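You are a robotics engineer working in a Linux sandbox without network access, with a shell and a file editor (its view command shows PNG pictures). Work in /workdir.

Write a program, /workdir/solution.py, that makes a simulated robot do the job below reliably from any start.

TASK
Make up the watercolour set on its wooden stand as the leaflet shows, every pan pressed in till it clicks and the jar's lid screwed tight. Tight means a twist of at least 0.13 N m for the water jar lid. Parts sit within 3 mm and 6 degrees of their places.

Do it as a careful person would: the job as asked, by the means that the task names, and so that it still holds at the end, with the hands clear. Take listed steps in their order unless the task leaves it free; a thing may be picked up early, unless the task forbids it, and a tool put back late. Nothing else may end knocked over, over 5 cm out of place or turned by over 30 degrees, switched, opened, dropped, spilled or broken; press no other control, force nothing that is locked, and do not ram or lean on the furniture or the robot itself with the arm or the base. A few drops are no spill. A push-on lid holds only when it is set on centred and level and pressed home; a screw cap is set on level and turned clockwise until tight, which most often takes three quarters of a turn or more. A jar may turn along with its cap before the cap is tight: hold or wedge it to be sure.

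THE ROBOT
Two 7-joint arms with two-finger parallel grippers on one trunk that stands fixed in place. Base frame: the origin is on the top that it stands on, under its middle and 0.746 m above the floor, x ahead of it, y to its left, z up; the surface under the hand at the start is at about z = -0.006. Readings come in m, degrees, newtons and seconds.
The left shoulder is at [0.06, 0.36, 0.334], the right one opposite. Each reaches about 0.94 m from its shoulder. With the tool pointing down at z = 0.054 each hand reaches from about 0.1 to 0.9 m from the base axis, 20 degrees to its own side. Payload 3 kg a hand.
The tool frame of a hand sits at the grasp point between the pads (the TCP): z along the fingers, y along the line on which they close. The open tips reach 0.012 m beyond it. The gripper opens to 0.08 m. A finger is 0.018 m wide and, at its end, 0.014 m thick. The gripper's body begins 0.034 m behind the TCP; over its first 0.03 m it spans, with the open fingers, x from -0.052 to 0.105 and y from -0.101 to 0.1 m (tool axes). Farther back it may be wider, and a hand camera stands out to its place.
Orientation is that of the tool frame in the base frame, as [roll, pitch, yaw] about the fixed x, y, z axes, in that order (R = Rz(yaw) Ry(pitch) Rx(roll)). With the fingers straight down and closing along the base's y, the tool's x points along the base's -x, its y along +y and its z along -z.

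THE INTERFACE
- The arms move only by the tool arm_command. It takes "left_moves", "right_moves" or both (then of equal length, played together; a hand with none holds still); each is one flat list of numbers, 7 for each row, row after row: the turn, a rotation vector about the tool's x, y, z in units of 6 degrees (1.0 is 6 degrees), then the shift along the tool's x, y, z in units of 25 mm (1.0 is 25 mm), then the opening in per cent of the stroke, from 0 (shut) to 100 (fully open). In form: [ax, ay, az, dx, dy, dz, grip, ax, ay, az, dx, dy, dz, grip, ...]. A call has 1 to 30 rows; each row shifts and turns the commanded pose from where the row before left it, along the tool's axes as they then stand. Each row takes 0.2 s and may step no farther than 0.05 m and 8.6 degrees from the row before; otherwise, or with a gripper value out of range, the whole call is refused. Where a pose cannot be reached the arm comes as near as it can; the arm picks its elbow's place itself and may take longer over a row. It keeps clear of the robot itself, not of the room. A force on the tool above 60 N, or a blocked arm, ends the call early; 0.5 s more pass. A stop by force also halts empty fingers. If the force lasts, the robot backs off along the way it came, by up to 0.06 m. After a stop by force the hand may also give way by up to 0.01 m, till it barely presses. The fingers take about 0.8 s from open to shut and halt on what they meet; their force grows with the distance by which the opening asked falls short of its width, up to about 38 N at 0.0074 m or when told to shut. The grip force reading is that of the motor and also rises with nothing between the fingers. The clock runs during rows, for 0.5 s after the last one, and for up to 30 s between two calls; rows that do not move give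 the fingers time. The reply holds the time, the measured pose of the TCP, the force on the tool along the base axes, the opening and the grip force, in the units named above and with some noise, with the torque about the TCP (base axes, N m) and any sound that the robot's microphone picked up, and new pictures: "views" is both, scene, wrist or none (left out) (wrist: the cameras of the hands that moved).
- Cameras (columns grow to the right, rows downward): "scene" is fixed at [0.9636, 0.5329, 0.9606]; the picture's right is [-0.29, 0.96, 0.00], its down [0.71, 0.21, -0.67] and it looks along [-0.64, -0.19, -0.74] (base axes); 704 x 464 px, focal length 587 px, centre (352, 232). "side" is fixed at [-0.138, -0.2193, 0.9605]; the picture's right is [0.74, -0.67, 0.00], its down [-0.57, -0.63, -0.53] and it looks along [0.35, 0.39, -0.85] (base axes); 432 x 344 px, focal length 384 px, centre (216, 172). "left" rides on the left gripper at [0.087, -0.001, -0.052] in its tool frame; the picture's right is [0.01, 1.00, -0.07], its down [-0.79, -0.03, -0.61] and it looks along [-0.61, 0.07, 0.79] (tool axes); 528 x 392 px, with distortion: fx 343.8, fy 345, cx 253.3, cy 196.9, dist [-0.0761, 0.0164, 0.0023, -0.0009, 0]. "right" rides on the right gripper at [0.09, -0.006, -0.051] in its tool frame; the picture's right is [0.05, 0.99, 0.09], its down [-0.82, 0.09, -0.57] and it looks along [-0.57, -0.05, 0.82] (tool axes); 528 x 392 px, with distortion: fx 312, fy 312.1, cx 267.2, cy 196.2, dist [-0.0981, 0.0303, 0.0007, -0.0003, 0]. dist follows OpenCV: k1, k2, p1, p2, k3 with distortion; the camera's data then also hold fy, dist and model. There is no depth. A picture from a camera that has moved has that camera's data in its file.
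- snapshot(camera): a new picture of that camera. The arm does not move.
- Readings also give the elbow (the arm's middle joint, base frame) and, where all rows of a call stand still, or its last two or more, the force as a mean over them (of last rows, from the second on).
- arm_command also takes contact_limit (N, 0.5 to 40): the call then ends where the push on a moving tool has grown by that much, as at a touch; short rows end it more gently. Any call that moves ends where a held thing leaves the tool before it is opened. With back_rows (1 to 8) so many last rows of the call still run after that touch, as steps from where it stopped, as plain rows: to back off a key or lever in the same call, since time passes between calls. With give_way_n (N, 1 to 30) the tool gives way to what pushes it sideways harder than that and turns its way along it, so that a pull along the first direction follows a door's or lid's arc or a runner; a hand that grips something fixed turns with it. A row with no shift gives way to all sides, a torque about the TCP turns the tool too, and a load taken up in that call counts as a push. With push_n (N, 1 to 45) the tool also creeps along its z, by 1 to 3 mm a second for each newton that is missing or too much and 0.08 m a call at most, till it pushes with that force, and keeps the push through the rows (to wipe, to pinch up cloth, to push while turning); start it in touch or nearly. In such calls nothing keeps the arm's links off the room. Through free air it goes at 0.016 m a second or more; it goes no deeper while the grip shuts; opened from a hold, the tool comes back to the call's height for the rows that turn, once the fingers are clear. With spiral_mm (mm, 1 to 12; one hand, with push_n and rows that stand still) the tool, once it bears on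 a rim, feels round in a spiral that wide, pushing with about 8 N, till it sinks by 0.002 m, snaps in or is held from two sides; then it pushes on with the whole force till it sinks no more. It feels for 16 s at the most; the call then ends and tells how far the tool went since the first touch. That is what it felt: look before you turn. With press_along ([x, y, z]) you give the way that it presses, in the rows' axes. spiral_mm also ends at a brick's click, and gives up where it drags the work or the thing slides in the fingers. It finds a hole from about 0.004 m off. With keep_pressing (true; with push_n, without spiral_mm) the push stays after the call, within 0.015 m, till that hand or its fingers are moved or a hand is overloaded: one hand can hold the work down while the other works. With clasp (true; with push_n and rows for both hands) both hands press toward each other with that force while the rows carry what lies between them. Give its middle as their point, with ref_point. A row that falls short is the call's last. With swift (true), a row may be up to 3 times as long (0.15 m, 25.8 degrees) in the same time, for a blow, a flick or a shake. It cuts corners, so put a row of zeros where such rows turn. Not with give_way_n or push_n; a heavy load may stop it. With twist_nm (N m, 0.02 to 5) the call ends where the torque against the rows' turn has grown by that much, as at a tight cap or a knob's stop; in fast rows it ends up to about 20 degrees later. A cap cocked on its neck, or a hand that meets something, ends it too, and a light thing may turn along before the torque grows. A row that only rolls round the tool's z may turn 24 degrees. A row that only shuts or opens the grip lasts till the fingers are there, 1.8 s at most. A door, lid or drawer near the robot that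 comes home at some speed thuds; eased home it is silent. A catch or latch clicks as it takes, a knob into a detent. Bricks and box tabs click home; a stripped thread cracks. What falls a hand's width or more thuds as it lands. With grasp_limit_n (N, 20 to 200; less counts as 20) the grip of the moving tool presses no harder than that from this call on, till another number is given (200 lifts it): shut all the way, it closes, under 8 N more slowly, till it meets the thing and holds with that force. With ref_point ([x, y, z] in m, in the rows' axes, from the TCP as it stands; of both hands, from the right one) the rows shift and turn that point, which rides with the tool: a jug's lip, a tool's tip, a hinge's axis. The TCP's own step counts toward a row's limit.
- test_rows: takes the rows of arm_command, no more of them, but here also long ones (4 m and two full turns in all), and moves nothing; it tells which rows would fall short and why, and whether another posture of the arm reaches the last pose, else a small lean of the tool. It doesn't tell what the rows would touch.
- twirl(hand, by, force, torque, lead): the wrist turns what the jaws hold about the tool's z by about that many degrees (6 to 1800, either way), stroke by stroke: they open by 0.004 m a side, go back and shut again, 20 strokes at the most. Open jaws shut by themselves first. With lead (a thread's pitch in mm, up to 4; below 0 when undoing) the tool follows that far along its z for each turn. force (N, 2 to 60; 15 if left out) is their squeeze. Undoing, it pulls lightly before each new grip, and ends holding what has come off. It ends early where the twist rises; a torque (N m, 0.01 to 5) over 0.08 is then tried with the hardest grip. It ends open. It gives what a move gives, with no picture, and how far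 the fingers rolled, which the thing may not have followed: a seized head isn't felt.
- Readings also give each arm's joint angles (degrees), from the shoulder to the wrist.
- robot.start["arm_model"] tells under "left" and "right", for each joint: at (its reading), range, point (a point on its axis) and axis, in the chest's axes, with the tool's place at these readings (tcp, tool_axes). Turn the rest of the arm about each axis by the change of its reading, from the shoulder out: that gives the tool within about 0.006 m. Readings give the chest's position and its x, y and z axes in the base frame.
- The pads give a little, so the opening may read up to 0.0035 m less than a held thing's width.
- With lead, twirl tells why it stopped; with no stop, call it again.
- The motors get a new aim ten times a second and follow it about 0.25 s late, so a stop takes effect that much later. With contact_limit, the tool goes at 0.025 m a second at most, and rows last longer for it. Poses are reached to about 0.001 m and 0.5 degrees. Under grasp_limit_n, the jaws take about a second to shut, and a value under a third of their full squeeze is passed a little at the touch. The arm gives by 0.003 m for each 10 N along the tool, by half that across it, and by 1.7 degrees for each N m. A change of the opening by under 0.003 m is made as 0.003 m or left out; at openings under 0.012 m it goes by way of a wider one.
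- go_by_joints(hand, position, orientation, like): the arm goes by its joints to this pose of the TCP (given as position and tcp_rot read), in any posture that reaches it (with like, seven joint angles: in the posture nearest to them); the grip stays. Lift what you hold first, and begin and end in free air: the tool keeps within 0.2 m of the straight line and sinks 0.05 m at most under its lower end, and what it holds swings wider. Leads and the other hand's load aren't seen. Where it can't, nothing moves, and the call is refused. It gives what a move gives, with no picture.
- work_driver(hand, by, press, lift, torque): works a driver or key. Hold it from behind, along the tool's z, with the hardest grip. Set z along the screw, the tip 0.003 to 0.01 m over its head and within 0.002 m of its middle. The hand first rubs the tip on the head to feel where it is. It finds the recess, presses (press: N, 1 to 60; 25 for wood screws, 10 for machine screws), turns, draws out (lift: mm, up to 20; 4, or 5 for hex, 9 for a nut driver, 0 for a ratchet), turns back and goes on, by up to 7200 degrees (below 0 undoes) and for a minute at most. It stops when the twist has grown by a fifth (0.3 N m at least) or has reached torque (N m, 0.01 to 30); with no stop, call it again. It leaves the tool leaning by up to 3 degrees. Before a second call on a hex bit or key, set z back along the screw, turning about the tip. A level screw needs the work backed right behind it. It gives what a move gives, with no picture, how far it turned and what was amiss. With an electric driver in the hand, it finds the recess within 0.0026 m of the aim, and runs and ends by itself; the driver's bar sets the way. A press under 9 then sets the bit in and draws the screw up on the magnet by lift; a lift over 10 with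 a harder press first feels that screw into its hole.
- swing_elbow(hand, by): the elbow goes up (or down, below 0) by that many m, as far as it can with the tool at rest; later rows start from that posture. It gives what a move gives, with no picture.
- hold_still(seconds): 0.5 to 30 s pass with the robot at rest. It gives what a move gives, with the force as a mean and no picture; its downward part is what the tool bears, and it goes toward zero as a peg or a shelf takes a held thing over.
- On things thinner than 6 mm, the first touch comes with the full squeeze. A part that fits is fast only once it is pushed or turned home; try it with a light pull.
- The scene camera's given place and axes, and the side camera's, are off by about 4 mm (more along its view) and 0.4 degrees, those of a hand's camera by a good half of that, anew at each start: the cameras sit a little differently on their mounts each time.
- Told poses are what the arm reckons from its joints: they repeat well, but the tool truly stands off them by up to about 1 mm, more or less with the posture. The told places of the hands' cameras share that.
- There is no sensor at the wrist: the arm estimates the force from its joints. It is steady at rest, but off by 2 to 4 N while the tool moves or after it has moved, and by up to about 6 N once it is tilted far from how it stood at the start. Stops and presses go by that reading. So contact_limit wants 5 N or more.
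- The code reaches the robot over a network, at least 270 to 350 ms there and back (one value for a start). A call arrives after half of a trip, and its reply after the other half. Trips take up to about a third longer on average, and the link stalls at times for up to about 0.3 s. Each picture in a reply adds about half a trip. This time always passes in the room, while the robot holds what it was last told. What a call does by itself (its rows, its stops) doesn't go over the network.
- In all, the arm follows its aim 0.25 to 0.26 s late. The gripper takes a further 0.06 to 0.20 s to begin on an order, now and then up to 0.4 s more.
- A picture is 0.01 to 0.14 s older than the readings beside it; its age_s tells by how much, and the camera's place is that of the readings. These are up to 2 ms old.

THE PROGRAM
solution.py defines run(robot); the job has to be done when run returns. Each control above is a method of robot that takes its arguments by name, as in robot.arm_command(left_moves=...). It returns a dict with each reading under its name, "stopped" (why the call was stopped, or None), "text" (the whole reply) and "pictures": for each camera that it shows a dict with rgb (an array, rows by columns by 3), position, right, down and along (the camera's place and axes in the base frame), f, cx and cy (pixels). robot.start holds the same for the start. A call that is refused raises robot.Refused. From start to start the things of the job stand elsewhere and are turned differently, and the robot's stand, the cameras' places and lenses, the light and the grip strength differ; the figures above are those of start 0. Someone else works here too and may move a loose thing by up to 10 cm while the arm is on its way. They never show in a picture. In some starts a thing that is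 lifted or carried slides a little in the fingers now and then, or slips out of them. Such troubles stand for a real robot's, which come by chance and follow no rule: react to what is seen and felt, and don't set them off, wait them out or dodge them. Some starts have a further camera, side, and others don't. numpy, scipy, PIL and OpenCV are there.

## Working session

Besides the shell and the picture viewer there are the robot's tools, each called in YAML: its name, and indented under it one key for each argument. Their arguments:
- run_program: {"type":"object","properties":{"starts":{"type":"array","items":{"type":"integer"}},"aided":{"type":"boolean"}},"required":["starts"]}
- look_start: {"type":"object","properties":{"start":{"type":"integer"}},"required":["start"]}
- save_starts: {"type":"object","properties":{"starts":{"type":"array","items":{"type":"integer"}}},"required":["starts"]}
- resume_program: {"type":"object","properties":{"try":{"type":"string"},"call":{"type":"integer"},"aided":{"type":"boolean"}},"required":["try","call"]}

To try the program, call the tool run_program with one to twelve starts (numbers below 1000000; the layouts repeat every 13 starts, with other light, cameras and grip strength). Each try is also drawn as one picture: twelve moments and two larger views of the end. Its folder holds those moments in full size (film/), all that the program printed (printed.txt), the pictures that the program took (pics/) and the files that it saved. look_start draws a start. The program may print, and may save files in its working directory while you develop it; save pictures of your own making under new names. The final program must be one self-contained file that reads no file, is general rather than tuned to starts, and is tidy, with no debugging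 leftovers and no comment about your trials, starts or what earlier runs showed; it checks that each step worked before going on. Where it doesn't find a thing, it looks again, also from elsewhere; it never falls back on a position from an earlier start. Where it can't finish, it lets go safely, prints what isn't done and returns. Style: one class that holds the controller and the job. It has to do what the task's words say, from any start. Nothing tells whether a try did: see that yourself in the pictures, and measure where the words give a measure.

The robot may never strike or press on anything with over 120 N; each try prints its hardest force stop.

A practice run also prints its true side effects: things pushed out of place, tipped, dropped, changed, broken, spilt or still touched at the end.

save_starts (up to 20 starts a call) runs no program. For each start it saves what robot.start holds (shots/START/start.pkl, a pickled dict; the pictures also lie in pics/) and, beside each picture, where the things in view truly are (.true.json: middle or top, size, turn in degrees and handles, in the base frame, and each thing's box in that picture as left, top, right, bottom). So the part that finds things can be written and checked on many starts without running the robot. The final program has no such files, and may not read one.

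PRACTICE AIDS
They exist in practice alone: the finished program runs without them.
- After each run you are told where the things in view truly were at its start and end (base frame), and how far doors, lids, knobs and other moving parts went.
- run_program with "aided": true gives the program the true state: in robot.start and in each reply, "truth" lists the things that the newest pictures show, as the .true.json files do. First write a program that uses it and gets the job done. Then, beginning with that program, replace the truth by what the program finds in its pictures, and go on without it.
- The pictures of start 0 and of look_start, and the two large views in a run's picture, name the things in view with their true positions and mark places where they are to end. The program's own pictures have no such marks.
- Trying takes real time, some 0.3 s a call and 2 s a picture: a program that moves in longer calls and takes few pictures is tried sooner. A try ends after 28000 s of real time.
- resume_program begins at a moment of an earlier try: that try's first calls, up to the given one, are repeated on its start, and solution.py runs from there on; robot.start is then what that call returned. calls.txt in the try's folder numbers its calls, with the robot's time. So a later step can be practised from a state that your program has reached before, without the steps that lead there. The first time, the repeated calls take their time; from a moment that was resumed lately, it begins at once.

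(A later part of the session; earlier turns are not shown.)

View /workdir/runs/002_start1/pics/000_scene.png

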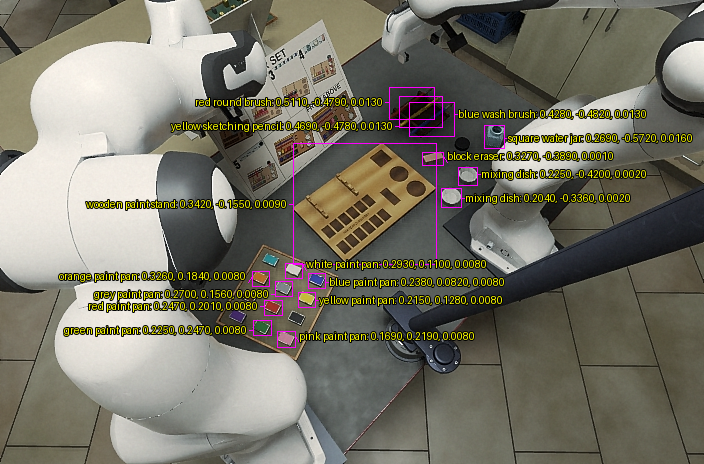

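```bash
cd /workdir; mkdir -p exp; cat > exp/lib0.py <<'E'
import numpy as np, cv2, pickle, time
from scipy.spatial.transform import Rotation as Rot
def down(yaw, pitch=0.0):
    return Rot.from_euler('z',yaw,degrees=True).as_matrix()@Rot.from_euler('y',-pitch,degrees=True).as_matrix()@np.diag([-1.,1,-1])
class C:
    def __init__(s,robot):
        s.r=robot; s.last=robot.start; s.grip={'left':100,'right':100}
    def pose(s,h):
        return np.array(s.last[h+'_position'],float), Rot.from_euler('xyz',s.last[h+'_tcp_rot'],degrees=True).as_matrix()
    def rows(s,h,way,step=0.04,turn=8.0,grip=None):
        p,R=s.pose(h); rows=[]
        if grip is not None: s.grip[h]=grip
        for p1,R1 in way:
            p1=np.array(p1,float); R1=R if R1 is None else R1
            rv=Rot.from_matrix(R.T@R1).as_rotvec()
            n=max(1,int(np.ceil(max(np.linalg.norm(p1-p)/step,np.degrees(np.linalg.norm(rv))/turn))))
            d=(p1-p)/n
            for i in range(n):
                rows.append([*(np.degrees(rv)/n/6),*(R.T@d/0.025),s.grip[h]])
                R=R@Rot.from_rotvec(rv/n).as_matrix()
            p=p1
        return rows
    def cmd(s,h,rows,**k):
        for i in range(0,len(rows),30):
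            s.last=s.r.arm_command(**{h+'_moves':[float(x) for r in rows[i:i+30] for x in r]},**k)
            if s.last['stopped']: print('STOP',s.last['stopped']); break
        return s.last
    def move(s,h,p,R=None,step=0.04,turn=8.0,grip=None,**k):
        r=s.cmd(h,s.rows(h,[(p,R)],step,turn,grip),**k)
        s.show(h,p)
        return r
    def show(s,h,p=None):
        r=s.last
        print('%.1f'%r['clock'],h,r[h+'_position'],r[h+'_tcp_rot'],'' if p is None else np.round((s.pose(h)[0]-p)*1000,1),'F',r[h+'_contact_force'],'T',r[h+'_ft_torque'],'w',r[h+'_gripper_width'],r[h+'_grasp_force'],r[h+'_joint angles'])
E
cat exp/lib0.py > solution.py; cat >> solution.py <<'E'
def run(robot):
    c=C(robot)
    print([a for a in dir(robot) if not a.startswith('_')])
    p,R=c.pose('left'); c.move('left',[0.42,0.25,0.4],down(0))
    c.move('right',[0.40,-0.2,0.40],down(0,25))
    r=robot.snapshot(camera='right'); print(r['text']); print(r.keys())
    c.move('right',[0.42,-0.2,0.28],down(0,25))
    r=robot.snapshot(camera='right')
    c.move('right',[0.48,-0.13,0.27],down(0,25))
    r=robot.snapshot(camera='right')
    c.move('right',[0.48,-0.3,0.27],down(0,25))
    r=robot.snapshot(camera='right')
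    c.move('right',[0.44,-0.28,0.15],down(0,25))
    r=robot.snapshot(camera='right')
    c.move('right',[0.44,-0.15,0.15],down(0,25))
    r=robot.snapshot(camera='right')
    c.move('right',[0.38,-0.155,0.22],down(0,-30))
    r=robot.snapshot(camera='right')
    print(c.last['text']); print(c.last.keys())
    print(robot.test_rows(right_moves=[0,0,0,0,0,2,100, 0,0,0,10,-8,0,100]))
    c.move('left',[0.3,0.2,0.15],down(0,-30))
    r=robot.snapshot(camera='left')
    r=robot.snapshot(camera='scene')
    print(r.get('truth'))
E
```

```text
(no output)
```

run_program:
  starts: [1]
  aided: true

```text
start 1: the program ran to its end; ended at 23 s after 19 calls; force stops 0; side effects: none; picture: runs/003_start1/film.png
truly, at the start (base frame, m): wooden paint stand middle [0.342, -0.155, 0.009], turned -87.0 degrees; mixing dish middle [0.204, -0.336, 0.002], turned 5.0 degrees; mixing dish middle [0.225, -0.42, 0.002], turned -12.0 degrees; square water jar middle [0.269, -0.572, 0.016], turned -54.0 degrees; block eraser middle [0.327, -0.389, 0.001], turned -22.0 degrees; red round brush middle [0.511, -0.479, 0.013], turned -88.0 degrees; blue wash brush middle [0.428, -0.482, 0.013], turned -88.0 degrees; yellow sketching pencil middle [0.469, -0.478, 0.013], turned -88.0 degrees; white paint pan middle [0.293, 0.11, 0.008], turned -63.0 degrees; yellow paint pan middle [0.215, 0.128, 0.008], turned -63.0 degrees; orange paint pan middle [0.326, 0.184, 0.008], turned -63.0 degrees; red paint pan middle [0.247, 0.201, 0.008], turned -63.0 degrees; pink paint pan middle [0.169, 0.219, 0.008], turned -63.0 degrees; green paint pan middle [0.225, 0.247, 0.008], turned -63.0 degrees; blue paint pan middle [0.238, 0.082, 0.008], turned -63.0 degrees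; grey paint pan middle [0.27, 0.156, 0.008], turned -63.0 degrees
truly, at the end (base frame, m): wooden paint stand middle [0.342, -0.155, 0.009], turned -87.0 degrees; mixing dish middle [0.204, -0.336, 0.002], turned 5.0 degrees; mixing dish middle [0.225, -0.42, 0.002], turned -12.0 degrees; square water jar middle [0.269, -0.572, 0.016], turned -54.0 degrees; block eraser middle [0.327, -0.389, 0.001], turned -22.0 degrees; red round brush middle [0.511, -0.479, 0.013], turned -88.0 degrees; blue wash brush middle [0.428, -0.482, 0.013], turned -88.0 degrees; yellow sketching pencil middle [0.469, -0.478, 0.013], turned -88.0 degrees; white paint pan middle [0.293, 0.11, 0.008], turned -63.0 degrees; yellow paint pan middle [0.215, 0.128, 0.008], turned -63.0 degrees; orange paint pan middle [0.326, 0.184, 0.008], turned -63.0 degrees; red paint pan middle [0.247, 0.201, 0.008], turned -63.0 degrees; pink paint pan middle [0.169, 0.219, 0.008], turned -63.0 degrees; green paint pan middle [0.225, 0.247, 0.008], turned -63.0 degrees; blue paint pan middle [0.238, 0.082, 0.008], turned -63.0 degrees; grey paint pan middle [0.27, 0.156, 0.008], turned -63.0 degrees
003, 0.1497] [179.7, -29.9, 180.0] [ 0.   0.3 -0.3] F [1.6, 2.0, 0.7] T [-0.24, 0.18, 0.2] w 0.08 0.0 [25.7, -8.5, 1.2, 157.6, 15.1, 59.0, 15.7]
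[{'name': 'wooden paint stand', 'centre': [0.342, -0.155, 0.009], 'size': [0.322, 0.208, 0.032], 'yaw': -87.0, 'tilt': 0, 'foot_top_z': [-0.007, 0.025]}, {'name': 'mixing dish', 'centre': [0.204, -0.336, 0.002], 'size': [0.05, 0.05, 0.019], 'yaw': 5.0, 'tilt': 0, 'foot_top_z': [-0.007, 0.011]}, {'name': 'mixing dish', 'centre': [0.225, -0.42, 0.002], 'size': [0.05, 0.05, 0.019], 'yaw': -12.0, 'tilt': 0, 'foot_top_z': [-0.007, 0.011]}, {'name': 'square water jar', 'centre': [0.269, -0.572, 0.016], 'size': [0.044, 0.044, 0.047], 'yaw': -54.0, 'tilt': 0, 'foot_top_z': [-0.007, 0.039]}, {'name': 'block eraser', 'centre': [0.327, -0.389, 0.001], 'size': [0.023, 0.054, 0.017], 'yaw': -22.0, 'tilt': 0, 'foot_top_z': [-0.007, 0.009]}, {'name': 'red round brush', 'centre': [0.511, -0.479, 0.013], 'size': [0.191, 0.009, 0.009], 'yaw': -88.0, 'tilt': 7, 'foot_top_z': [0.008, 0.018]}, {'name': 'blue wash brush', 'centre': [0.428, -0.482, 0.013], 'size': [0.191, 0.009, 0.009], 'yaw': -88.0, 'tilt': 8, 'foot_top_z': [0.008, 0.018]}, {'name': 'yellow sketching pencil', 'centre': [0.469, -0.478, 0.013], 'size': [0.179, 0.009, 0.009], 'yaw': -88.0, 'tilt': 8, 'foot_top_z': [0.008, 0.018]}, {'name': 'white paint pan', 'centre': [0.293, 0.11, 0.008], 'size': [0.022, 0.033, 0.016], 'yaw': -63.0, 'tilt': 0, 'foot_top_z': [0.0, 0.016]}, {'name': 'yellow paint pan', 'centre': [0.215, 0.128, 0.008], 'size': [0.022, 0.033, 0.016], 'yaw': -63.0, 'tilt': 0, 'foot_top_z': [0.0, 0.016]}, {'name': 'orange paint pan', 'centre': [0.326, 0.184, 0.008], 'size': [0.022, 0.033, 0.016], 'yaw': -63.0, 'tilt': 0, 'foot_top_z': [0.0, 0.016]}, {'name': 'red paint pan', 'centre': [0.247, 0.201, 0.008], 'size': [0.022, 0.033, 0.016], 'yaw': -63.0, 'tilt': 0, 'foot_top_z': [0.0, 0.016]}, {'name': 'pink paint pan',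 'centre': [0.169, 0.219, 0.008], 'size': [0.022, 0.033, 0.016], 'yaw': -63.0, 'tilt': 0, 'foot_top_z': [0.0, 0.016]}, {'name': 'green paint pan', 'centre': [0.225, 0.247, 0.008], 'size': [0.022, 0.033, 0.016], 'yaw': -63.0, 'tilt': 0, 'foot_top_z': [0.0, 0.016]}, {'name': 'blue paint pan', 'centre': [0.238, 0.082, 0.008], 'size': [0.022, 0.033, 0.016], 'yaw': -63.0, 'tilt': 0, 'foot_top_z': [0.0, 0.016]}, {'name': 'grey paint pan', 'centre': [0.27, 0.156, 0.008], 'size': [0.022, 0.033, 0.016], 'yaw': -63.0, 'tilt': 0, 'foot_top_z': [0.0, 0.016]}]
```

```bash
cd /workdir; ls runs/003_start1 runs/003_start1/*/; head -c 7000 runs/003_start1/printed.txt | head -n -1; cat runs/003_start1/calls.txt | cut -c1-200 | head -8
```

```text
runs/003_start1:
calls.txt
film
film.png
pics
printed.txt
solution.py

runs/003_start1/film/:
00_0s.png
01_0s.png
02_6s.png
03_6s.png
04_13s.png
05_13s.png
06_18s.png
07_18s.png
08_22s.png
09_22s.png
10_23s.png
11_23s.png

runs/003_start1/pics/:
000_left.json
000_left.png
000_right.json
000_right.png
000_scene.json
000_scene.png
000_side.json
000_side.png
003_right.json
003_right.png
006_right.json
006_right.png
008_right.json
008_right.png
010_right.json
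010_right.png
013_right.json
013_right.png
015_right.json
015_right.png
017_right.json
017_right.png
021_left.json
021_left.png
022_scene.json
022_scene.png
['Refused', 'start']
2.1 left [0.4192, 0.25, 0.3996] [-179.8, 0.2, 179.9] [-0.8  0.  -0.4] F [1.3, 1.5, 0.0] T [-0.21, 0.14, -0.02] w 0.08 0.2 [19.0, -33.3, -1.7, 140.8, -0.9, 72.3, 17.8]
4.0 right [0.3997, -0.1997, 0.3999] [-179.7, 24.9, -179.9] [-0.3  0.3 -0.1] F [0.1, -0.7, 0.5] T [0.03, -0.06, -0.02] w 0.08 0.2 [8.5, -49.1, 19.1, 156.6, 5.6, 47.9, 21.2]
taken
dict_keys(['stopped', 'text', 'taken', 'truth', 'pictures'])
6.2 right [0.4208, -0.1995, 0.2801] [179.7, 25.1, 180.0] [0.8 0.5 0.1] F [-1.1, 0.5, 1.8] T [-0.08, -0.02, -0.13] w 0.08 0.1 [5.4, -34.5, 24.3, 166.4, 5.2, 23.2, 24.1]
8.3 right [0.4806, -0.1301, 0.2708] [-179.9, 24.8, 179.9] [ 0.6 -0.1  0.8] F [-0.4, -1.3, 2.1] T [0.12, -0.11, -0.07] w 0.08 0.0 [-7.6, -17.8, 39.0, 151.9, -5.3, 21.0, 36.8]
10.8 right [0.4798, -0.3007, 0.2694] [179.8, 25.3, -179.7] [-0.2 -0.7 -0.6] F [-1.1, 0.6, 1.8] T [-0.02, 0.1, -0.23] w 0.08 0.1 [-1.3, -25.2, 11.3, 163.8, 3.0, 16.0, 7.0]
13.2 right [0.4396, -0.28, 0.1494] [-179.9, 25.2, 179.6] [-0.4  0.  -0.6] F [-1.0, 0.4, 3.1] T [0.1, 0.12, -0.1] w 0.08 0.2 [-40.3, -8.9, 56.2, 171.9, 0.3, -11.0, 17.2]
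15.4 right [0.4402, -0.1494, 0.1504] [180.0, 24.8, 179.8] [0.2 0.6 0.4] F [-1.1, -1.4, 0.7] T [0.13, -0.32, -0.17] w 0.08 0.0 [-55.5, -15.4, 92.9, 162.1, 7.7, -2.3, 32.5]
18.2 right [0.3803, -0.1553, 0.2202] [-180.0, -29.8, -179.7] [ 0.3 -0.3  0.2] F [-2.6, -0.4, -0.8] T [-0.22, -0.11, 0.03] w 0.08 0.0 [-24.3, -5.4, 50.5, 138.3, 16.9, 73.7, 15.9]
clock: 18.2
left_position: [0.4196, 0.2497, 0.3996]
left_tcp_rot: [180.0, 0.0, 180.0]
left_contact_force: [2.2, 0.4, 0.6]
left_ft_torque: [-0.17, 0.23, -0.03]
left_gripper_width: 0.08
left_grasp_force: 0.0
left_joint angles: [19.0, -33.0, -1.6, 140.6, -1.0, 72.4, 17.9]
left_elbow: [-0.0372, 0.3958, 0.6441]
right_position: [0.3803, -0.1553, 0.2202]
right_tcp_rot: [-180.0, -29.8, -179.7]
right_contact_force: [-2.6, -0.4, -0.8]
right_ft_torque: [-0.22, -0.11, 0.03]
right_gripper_width: 0.08
right_grasp_force: 0.0
right_joint angles: [-24.3, -5.4, 50.5, 138.3, 16.9, 73.7, 15.9]
right_elbow: [0.1071, -0.311, 0.6539]
right joints allow a turn about the tool's z of: [140.0, -220.0]
chest position: [-0.0, 0.0001, 0.3339]
chest axes: [[1.0, 0.0, 0.0], [0.0, 1.0, 0.0], [0.0, 0.0, 1.0]]
dict_keys(['stopped', 'text', 'clock', 'left_position', 'left_tcp_rot', 'left_contact_force', 'left_ft_torque', 'left_gripper_width', 'left_grasp_force', 'left_joint angles', 'left_elbow', 'right_position', 'right_tcp_rot', 'right_contact_force', 'right_ft_torque', 'right_gripper_width', 'right_grasp_force', 'right_joint angles', 'right_elbow', "right joints allow a turn about the tool's z of", 'chest position', 'chest axes', 'truth', 'pictures'])
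{'stopped': None, 'text': "right hand would fall short: row 2 (row 2: the arm would meet the robot's body; short by 0.033 m and 0.0 degrees; no clear posture reaches the last pose from here; it does with the tool turned by [0.0, 15.0, 0.0] degrees about the base axes)", 'right hand would fall short': "row 2 (row 2: the arm would meet the robot's body; short by 0.033 m and 0.0 degrees; no clear posture reaches the last pose from here; it does with the tool turned by [0.0, 15.0, 0.0] degrees about the base axes)", 'truth': [{'name': 'wooden paint stand', 'centre': [0.342, -0.155, 0.009], 'size': [0.322, 0.208, 0.032], 'yaw': -87.0, 'tilt': 0, 'foot_top_z': [-0.007, 0.025]}, {'name': 'mixing dish', 'centre': [0.204, -0.336, 0.002], 'size': [0.05, 0.05, 0.019], 'yaw': 5.0, 'tilt': 0, 'foot_top_z': [-0.007, 0.011]}, {'name': 'mixing dish', 'centre': [0.225, -0.42, 0.002], 'size': [0.05, 0.05, 0.019], 'yaw': -12.0, 'tilt': 0, 'foot_top_z': [-0.007, 0.011]}, {'name': 'square water jar', 'centre': [0.269, -0.572, 0.016], 'size': [0.044, 0.044, 0.047], 'yaw': -54.0, 'tilt': 0, 'foot_top_z': [-0.007, 0.039]}, {'name': 'block eraser', 'centre': [0.327, -0.389, 0.001], 'size': [0.023, 0.054, 0.017], 'yaw': -22.0, 'tilt': 0, 'foot_top_z': [-0.007, 0.009]}, {'name': 'red round brush', 'centre': [0.511, -0.479, 0.013], 'size': [0.191, 0.009, 0.009], 'yaw': -88.0, 'tilt': 7, 'foot_top_z': [0.008, 0.018]}, {'name': 'blue wash brush', 'centre': [0.428, -0.482, 0.013], 'size': [0.191, 0.009, 0.009], 'yaw': -88.0, 'tilt': 8, 'foot_top_z': [0.008, 0.018]}, {'name': 'yellow sketching pencil', 'centre': [0.469, -0.478, 0.013], 'size': [0.179, 0.009, 0.009], 'yaw': -88.0, 'tilt': 8, 'foot_top_z': [0.008, 0.018]}, {'name': 'white paint pan', 'centre': [0.293, 0.11, 0.008], 'size': [0.022, 0.033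, 0.016], 'yaw': -63.0, 'tilt': 0, 'foot_top_z': [0.0, 0.016]}, {'name': 'yellow paint pan', 'centre': [0.215, 0.128, 0.008], 'size': [0.022, 0.033, 0.016], 'yaw': -63.0, 'tilt': 0, 'foot_top_z': [0.0, 0.016]}, {'name': 'orange paint pan', 'centre': [0.326, 0.184, 0.008], 'size': [0.022, 0.033, 0.016], 'yaw': -63.0, 'tilt': 0, 'foot_top_z': [0.0, 0.016]}, {'name': 'red paint pan', 'centre': [0.247, 0.201, 0.008], 'size': [0.022, 0.033, 0.016], 'yaw': -63.0, 'tilt': 0, 'foot_top_z': [0.0, 0.016]}, {'name': 'pink paint pan', 'centre': [0.169, 0.219, 0.008], 'size': [0.022, 0.033, 0.016], 'yaw': -63.0, 'tilt': 0, 'foot_top_z': [0.0, 0.016]}, {'name': 'green paint pan', 'centre': [0.225, 0.247, 0.008], 'size': [0.022, 0.033, 0.016], 'yaw': -63.0, 'tilt': 0, 'foot_top_z': [0.0, 0.016]}, {'name': 'blue paint pan', 'centre': [0.238, 0.082, 0.008], 'size': [0.022, 0.033, 0.016], 'yaw': -63.0, 'tilt': 0, 'foot_top_z': [0.0, 0.016]}, {'name': 'grey paint pan', 'centre': [0.27, 0.156, 0.008], 'size': [0.022, 0.033, 0.016], 'yaw': -63.0, 'tilt': 0, 'foot_top_z': [0.0, 0.016]}], 'pictures': {}}
21.4 left [0.3, 0.2003, 0.1497] [179.7, -29.9, 180.0] [ 0.   0.3 -0.3] F [1.6, 2.0, 0.7] T [-0.24, 0.18, 0.2] w 0.08 0.0 [25.7, -8.5, 1.2, 157.6, 15.1, 59.0, 15.7]
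1 2.1 s arm_command
2 4.0 s arm_command
3 4.3 s snapshot
4 6.2 s arm_command
5 6.7 s snapshot
6 8.3 s arm_command
7 8.8 s snapshot
8 10.8 s arm_command
```

```bash
cd /workdir; cat > mont.py <<'E'
import cv2,numpy as np,sys
# mont.py out cols scale files...
out,cols,sc=sys.argv[1],int(sys.argv[2]),float(sys.argv[3])
ims=[cv2.imread(f) for f in sys.argv[4:]]
ims=[cv2.resize(i,None,fx=sc,fy=sc,interpolation=cv2.INTER_CUBIC if sc>1 else cv2.INTER_AREA) for i in ims]
H=max(i.shape[0] for i in ims);W=max(i.shape[1] for i in ims)
rows=(len(ims)+cols-1)//cols
M=np.zeros((H*rows,W*cols,3),np.uint8)
for k,i in enumerate(ims):
    cv2.putText(i,sys.argv[4+k].split('/')[-1][:-4],(3,12),0,0.45,(255,0,255),1)
    M[k//cols*H:k//cols*H+i.shape[0],k%cols*W:k%cols*W+i.shape[1]]=i
cv2.imwrite(out,M)
E
P=runs/003_start1/pics; python3 mont.py v/a.png 3 1 $P/003_right.png $P/006_right.png $P/008_right.png $P/010_right.png $P/013_right.png $P/015_right.png $P/017_right.png $P/021_left.png
```

```text
(no output)
```

View /workdir/v/a.png

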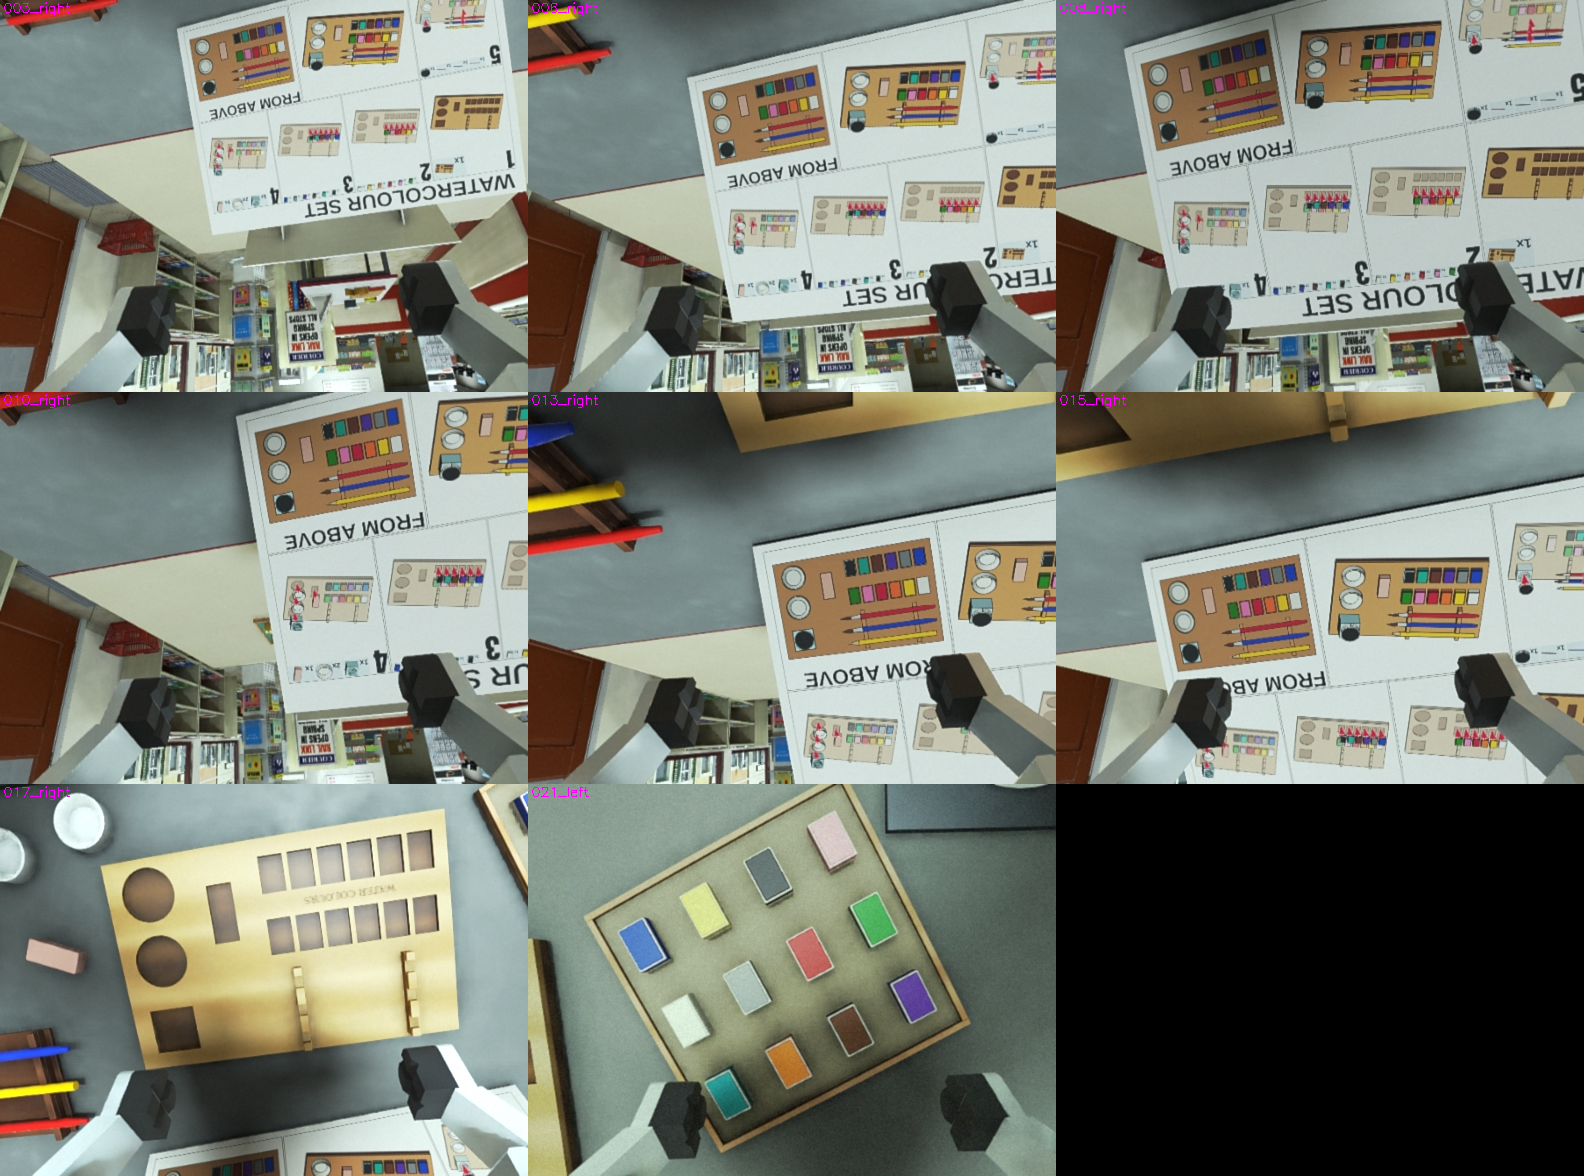

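```bash
cd /workdir; python3 -c "
import cv2,numpy as np
P='runs/003_start1/pics/'
a=cv2.imread(P+'008_right.png')[::-1,::-1][50:,:480]
b=cv2.imread(P+'010_right.png')[::-1,::-1][250:,:310]
a=cv2.resize(a,None,fx=3,fy=3,interpolation=cv2.INTER_CUBIC)
b=cv2.resize(b,(1440,660),interpolation=cv2.INTER_CUBIC)
cv2.imwrite('v/a.png',np.vstack([a,b]))
"
```

```text
(no output)
```

View /workdir/v/a.png

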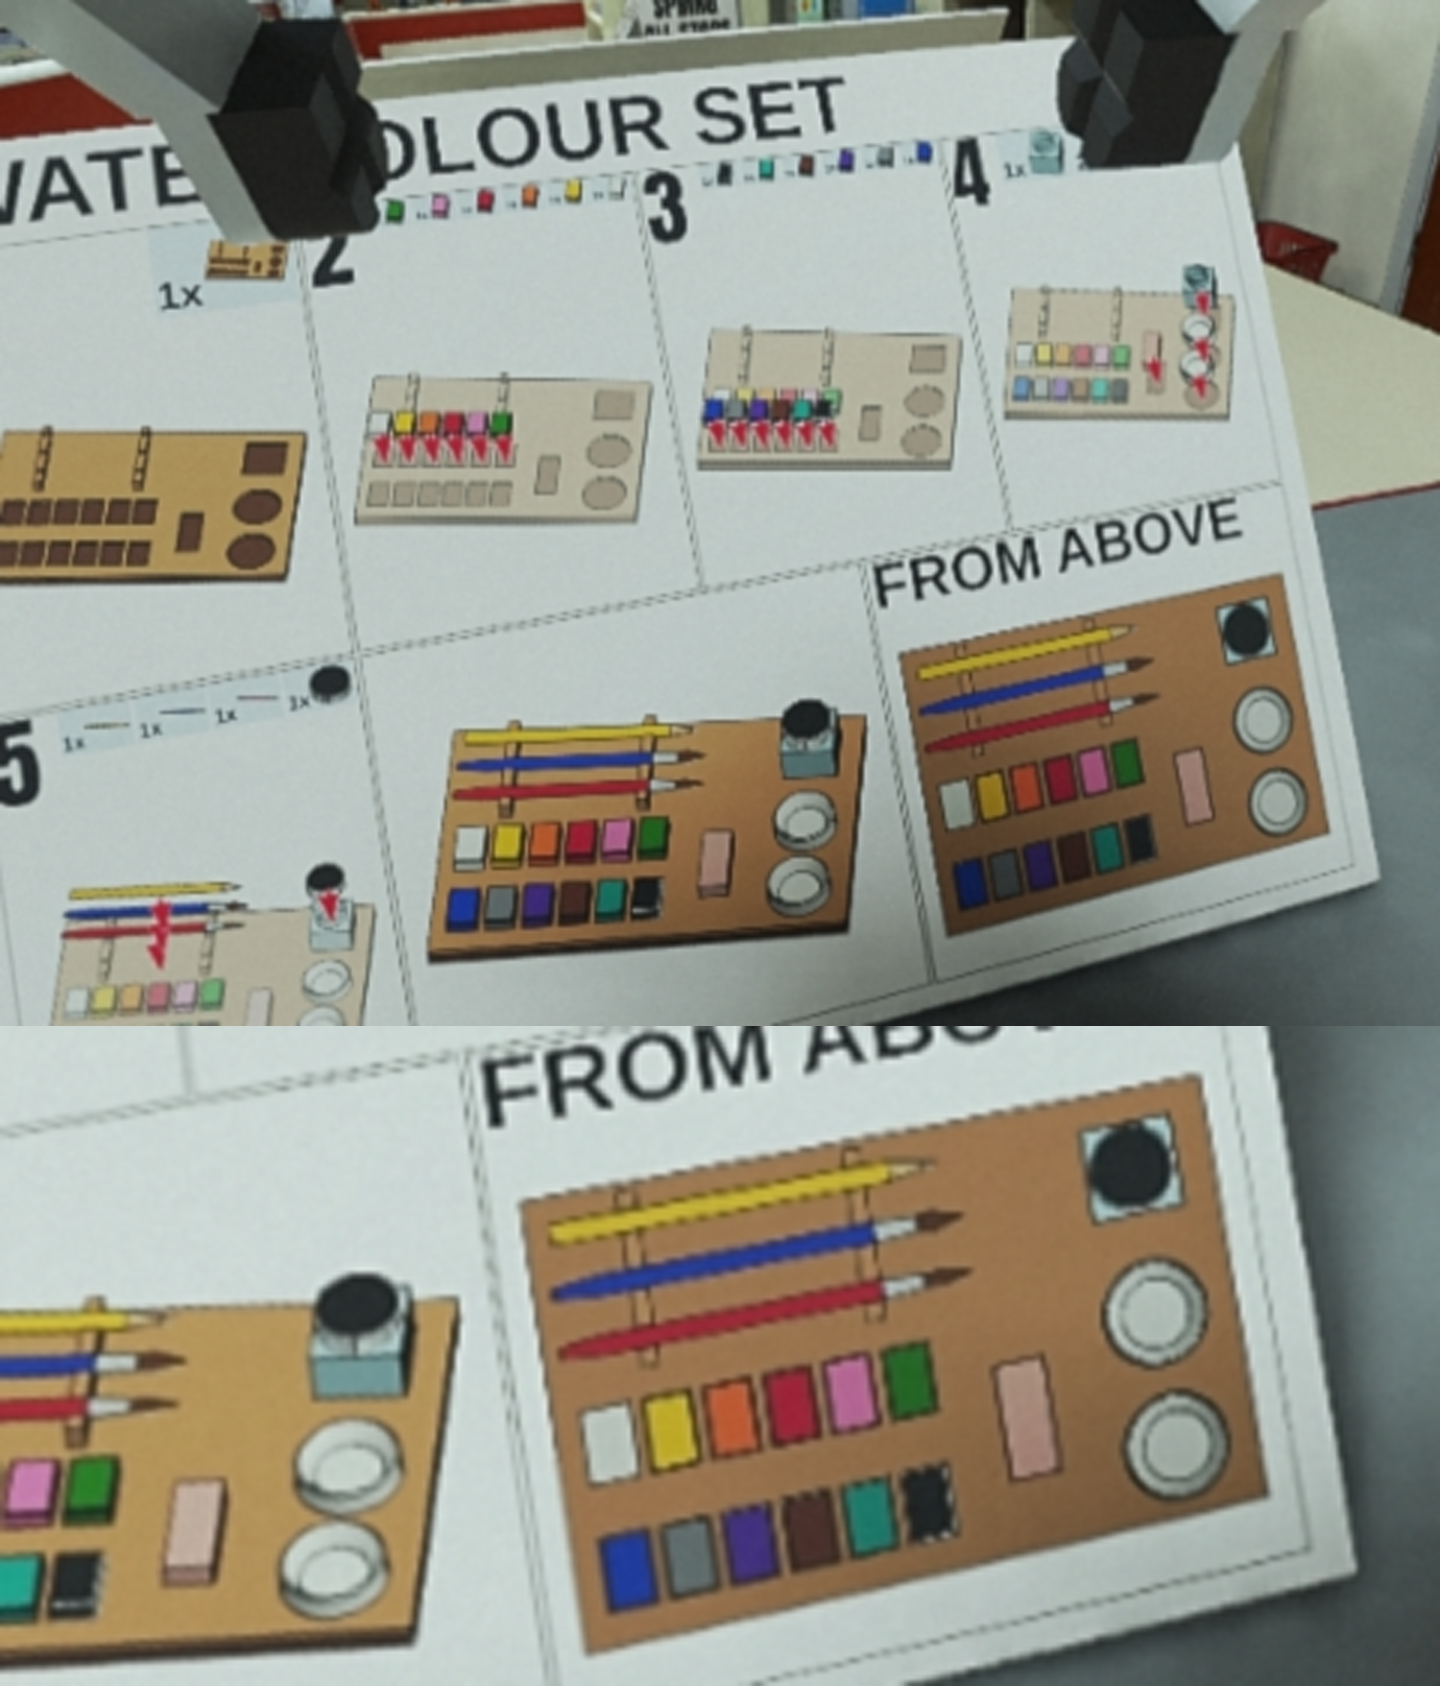

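```bash
cd /workdir; cat > ortho.py <<'E'
import cv2,numpy as np,pickle,json,glob
def truth(i):
    T={}
    for f in glob.glob(f'shots/{i}/pics/*.true.json'):
        for t in json.load(open(f))['things']:
            T[(t['name'],tuple(t['centre']))]=t
    return list(T.values())
def proj(p,X):
    d=X-p['position']; x=d@p['right'];y=d@p['down'];z=d@p['along']
    x=x/z;y=y/z
    return np.stack([p['cx']+p['f']*x,p['cy']+p['f']*y],-1)
if __name__=='__main__':
  out=[]
  for i in [0,4,8,21,9,5,10,11]:
    if i>19: i-=13; cams=['side']
    else: cams=['scene']
    if i==11: cams=['side']
    d=pickle.load(open(f'shots/{i}/start.pkl','rb'))
    z=[t for t in truth(i) if 'stand' in t['name']][0]['foot_top_z'][0]
    xs=np.arange(0.8,-0.25,-0.0025);ys=np.arange(0.8,-0.8,-0.0025)
    X=np.stack([*np.meshgrid(xs,ys,indexing='ij'),np.full((len(xs),len(ys)),z)],-1)
    p=d['pictures'][cams[0]]
    uv=proj(p,X).astype(np.float32)
    im=cv2.remap(p['rgb'][...,::-1],uv[...,0],uv[...,1],1)
    for x,y in[(0,0),(.06,.36),(.06,-.36)]: cv2.circle(im,(int((.8-y)/.0025),int((.8-x)/.0025)),4,(0,0,255),-1)
    cv2.putText(im,str(i),(5,20),0,.7,(0,0,255),2)
    out.append(im)
  cv2.imwrite('v/a.png',np.vstack([np.hstack(out[k:k+2]) for k in range(0,8,2)]))
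  for i in range(20):
    print(i,[(t['name'][-6:],t['tilt']) for t in truth(i) if t['tilt']>0], [t['size'] for t in truth(i) if 'stand' in t['name']],[t['foot_top_z'] for t in truth(i) if 'stand' in t['name']])
E
python3 ortho.py
```

```text
0 [(' brush', 7), (' brush', 8), ('pencil', 7)] [[0.315, 0.203, 0.031]] [[-0.006, 0.026]]
1 [(' brush', 7), (' brush', 8), ('pencil', 8)] [[0.322, 0.208, 0.032]] [[-0.007, 0.025]]
2 [(' brush', 8), (' brush', 8), ('pencil', 7)] [[0.325, 0.21, 0.033]] [[0.0, 0.032]]
3 [(' brush', 7), (' brush', 7), ('pencil', 7)] [[0.311, 0.201, 0.031]] [[-0.002, 0.029]]
4 [(' brush', 8), (' brush', 8), ('pencil', 7)] [[0.331, 0.214, 0.033]] [[0.0, 0.033]]
5 [(' brush', 7), (' brush', 8), ('pencil', 7)] [[0.32, 0.207, 0.032]] [[-0.009, 0.023]]
6 [(' brush', 7), (' brush', 7), ('pencil', 7)] [[0.325, 0.21, 0.033]] [[-0.007, 0.026]]
7 [(' brush', 8), (' brush', 8), ('pencil', 8)] [[0.332, 0.214, 0.033]] [[-0.009, 0.025]]
8 [(' brush', 8), (' brush', 7), ('pencil', 7)] [[0.301, 0.194, 0.03]] [[-0.009, 0.021]]
9 [(' brush', 8), (' brush', 8), ('pencil', 7)] [[0.326, 0.21, 0.033]] [[-0.008, 0.024]]
10 [(' brush', 7), (' brush', 8), ('pencil', 8)] [[0.322, 0.208, 0.032]] [[-0.006, 0.026]]
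11 [(' brush', 8), (' brush', 8), ('pencil', 8)] [[0.327, 0.211, 0.033]] [[-0.006, 0.027]]
12 [(' brush', 8), (' brush', 7), ('pencil', 7)] [[0.314, 0.203, 0.031]] [[-0.005, 0.027]]
13 [(' brush', 7), (' brush', 8), ('pencil', 7)] [[0.315, 0.203, 0.031]] [[-0.006, 0.026]]
14 [(' brush', 7), (' brush', 8), ('pencil', 8)] [[0.322, 0.208, 0.032]] [[-0.007, 0.025]]
15 [(' brush', 8), (' brush', 8), ('pencil', 7)] [[0.325, 0.21, 0.033]] [[0.0, 0.032]]
16 [(' brush', 7), (' brush', 7), ('pencil', 7)] [[0.311, 0.201, 0.031]] [[-0.002, 0.029]]
17 [(' brush', 8), (' brush', 8), ('pencil', 7)] [[0.331, 0.214, 0.033]] [[0.0, 0.033]]
18 [(' brush', 7), (' brush', 8), ('pencil', 7)] [[0.32, 0.207, 0.032]] [[-0.009, 0.023]]
19 [(' brush', 7), (' brush', 7), ('pencil', 7)] [[0.325, 0.21, 0.033]] [[-0.007, 0.026]]
```

View /workdir/v/a.png

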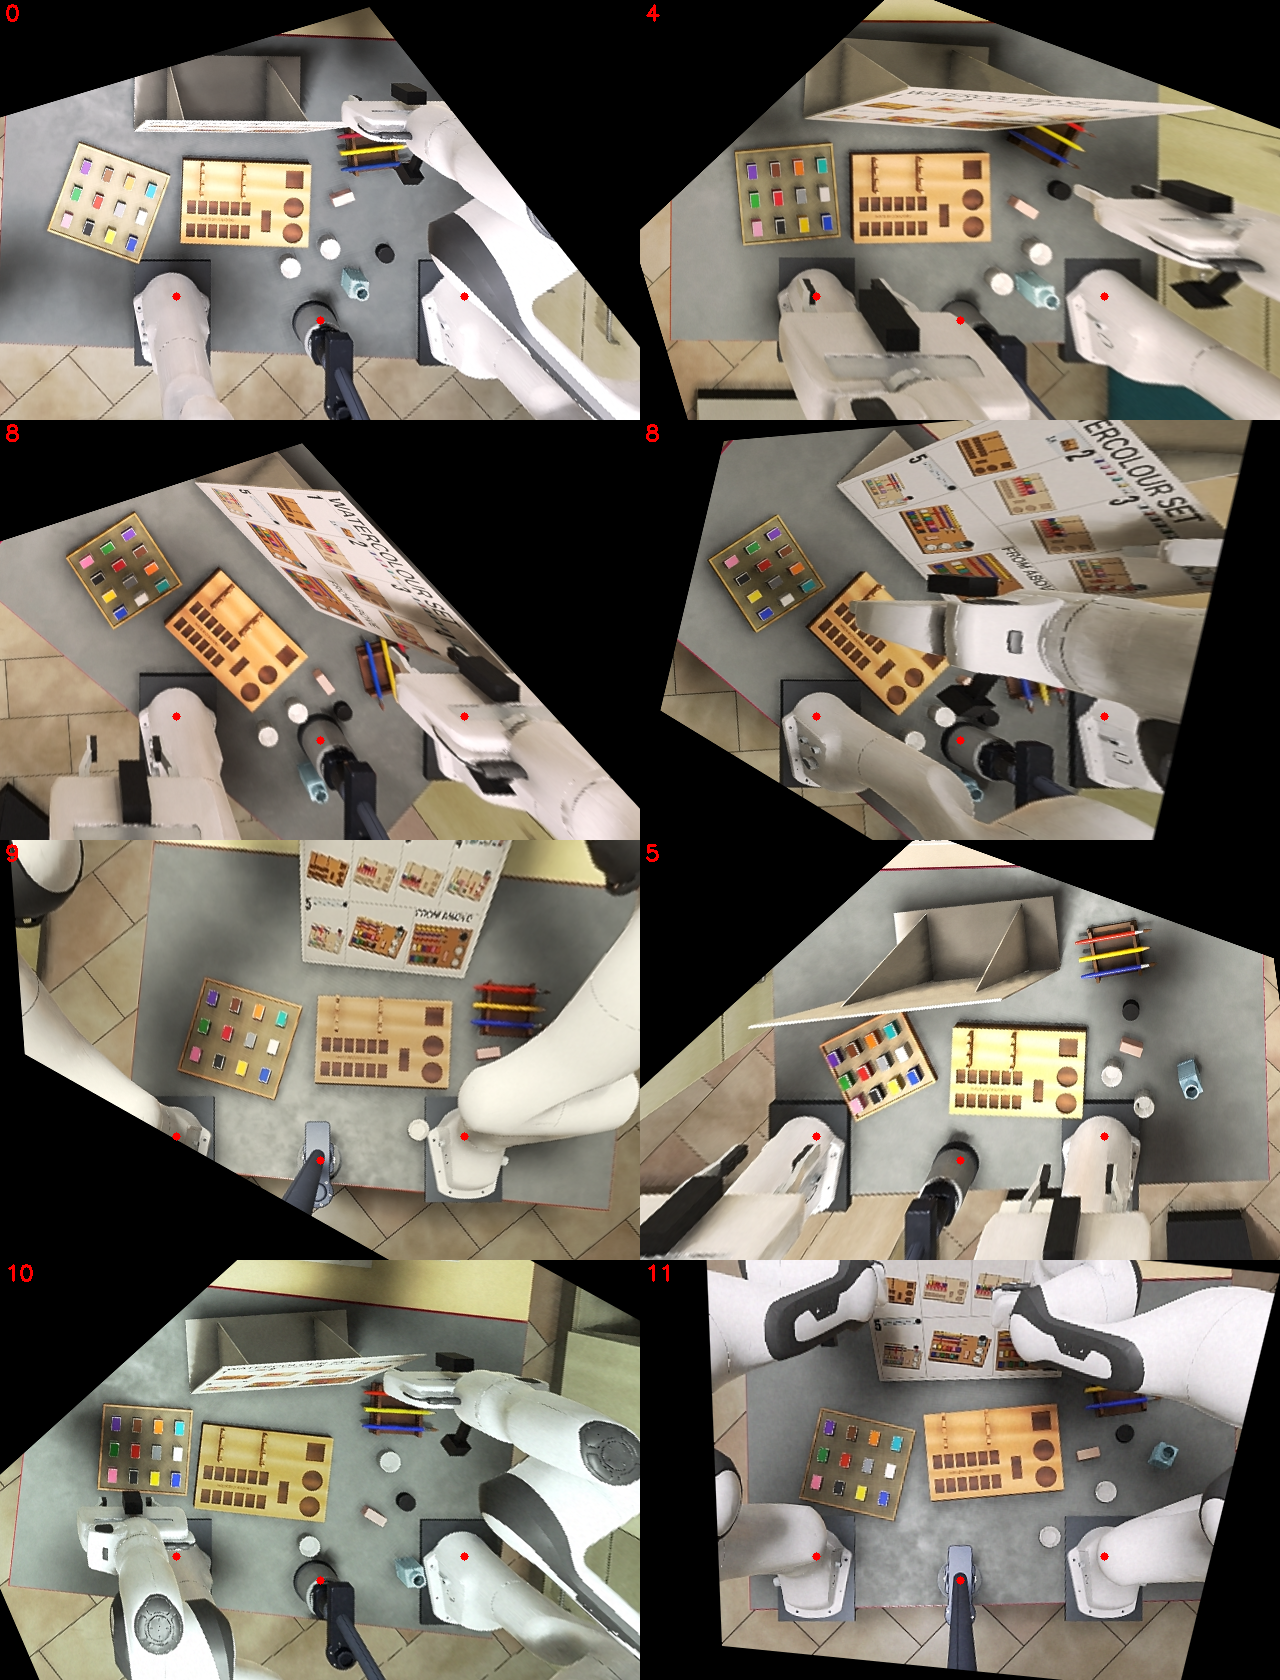

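```bash
cd /workdir; cat > crop.py <<'E'
from ortho import *
out=[]
for i in range(20):
    d=pickle.load(open(f'shots/{i}/start.pkl','rb'))
    for c in ['scene','side']:
        p=d['pictures'][c]
        X=np.array([-0.02,0,0.09]); u,v=proj(p,X); dist=(X-p['position'])@p['along']
        r=p['f']*0.17/dist
        H,W=p['rgb'].shape[:2]
        if dist>0 and r*.6<u<W-r*.6 and r*.6<v<H-r*.6:
            s=150/r
            im=cv2.warpAffine(p['rgb'][...,::-1],np.array([[s,0,150-s*u],[0,s,150-s*v]]),(300,300),flags=2)
            im=(255*(im/255.)**0.7).astype(np.uint8)
            for z in [0,.05,.1,.15,.2]:
                for x in [0,-.1]:
                    q=(proj(p,np.array([x,0,z]))-[u,v])*s+150; cv2.circle(im,tuple(q.astype(int)),2,(0,0,255) if x==0 else (0,255,0),-1)
            cv2.putText(im,f'{i} {c}',(5,15),0,.5,(0,0,255),1)
            el=abs((X-p['position'])[2])/np.linalg.norm(X-p['position'])
            out.append((el,im))
out=[o[1] for o in sorted(out,key=lambda o:o[0])]
print(len(out))
out=(out+[out[0]*0]*20)[:20]
cv2.imwrite('v/a.png',np.vstack([np.hstack(out[k:k+5]) for k in range(0,20,5)]))
E
python3 crop.py
```

```text
39
```

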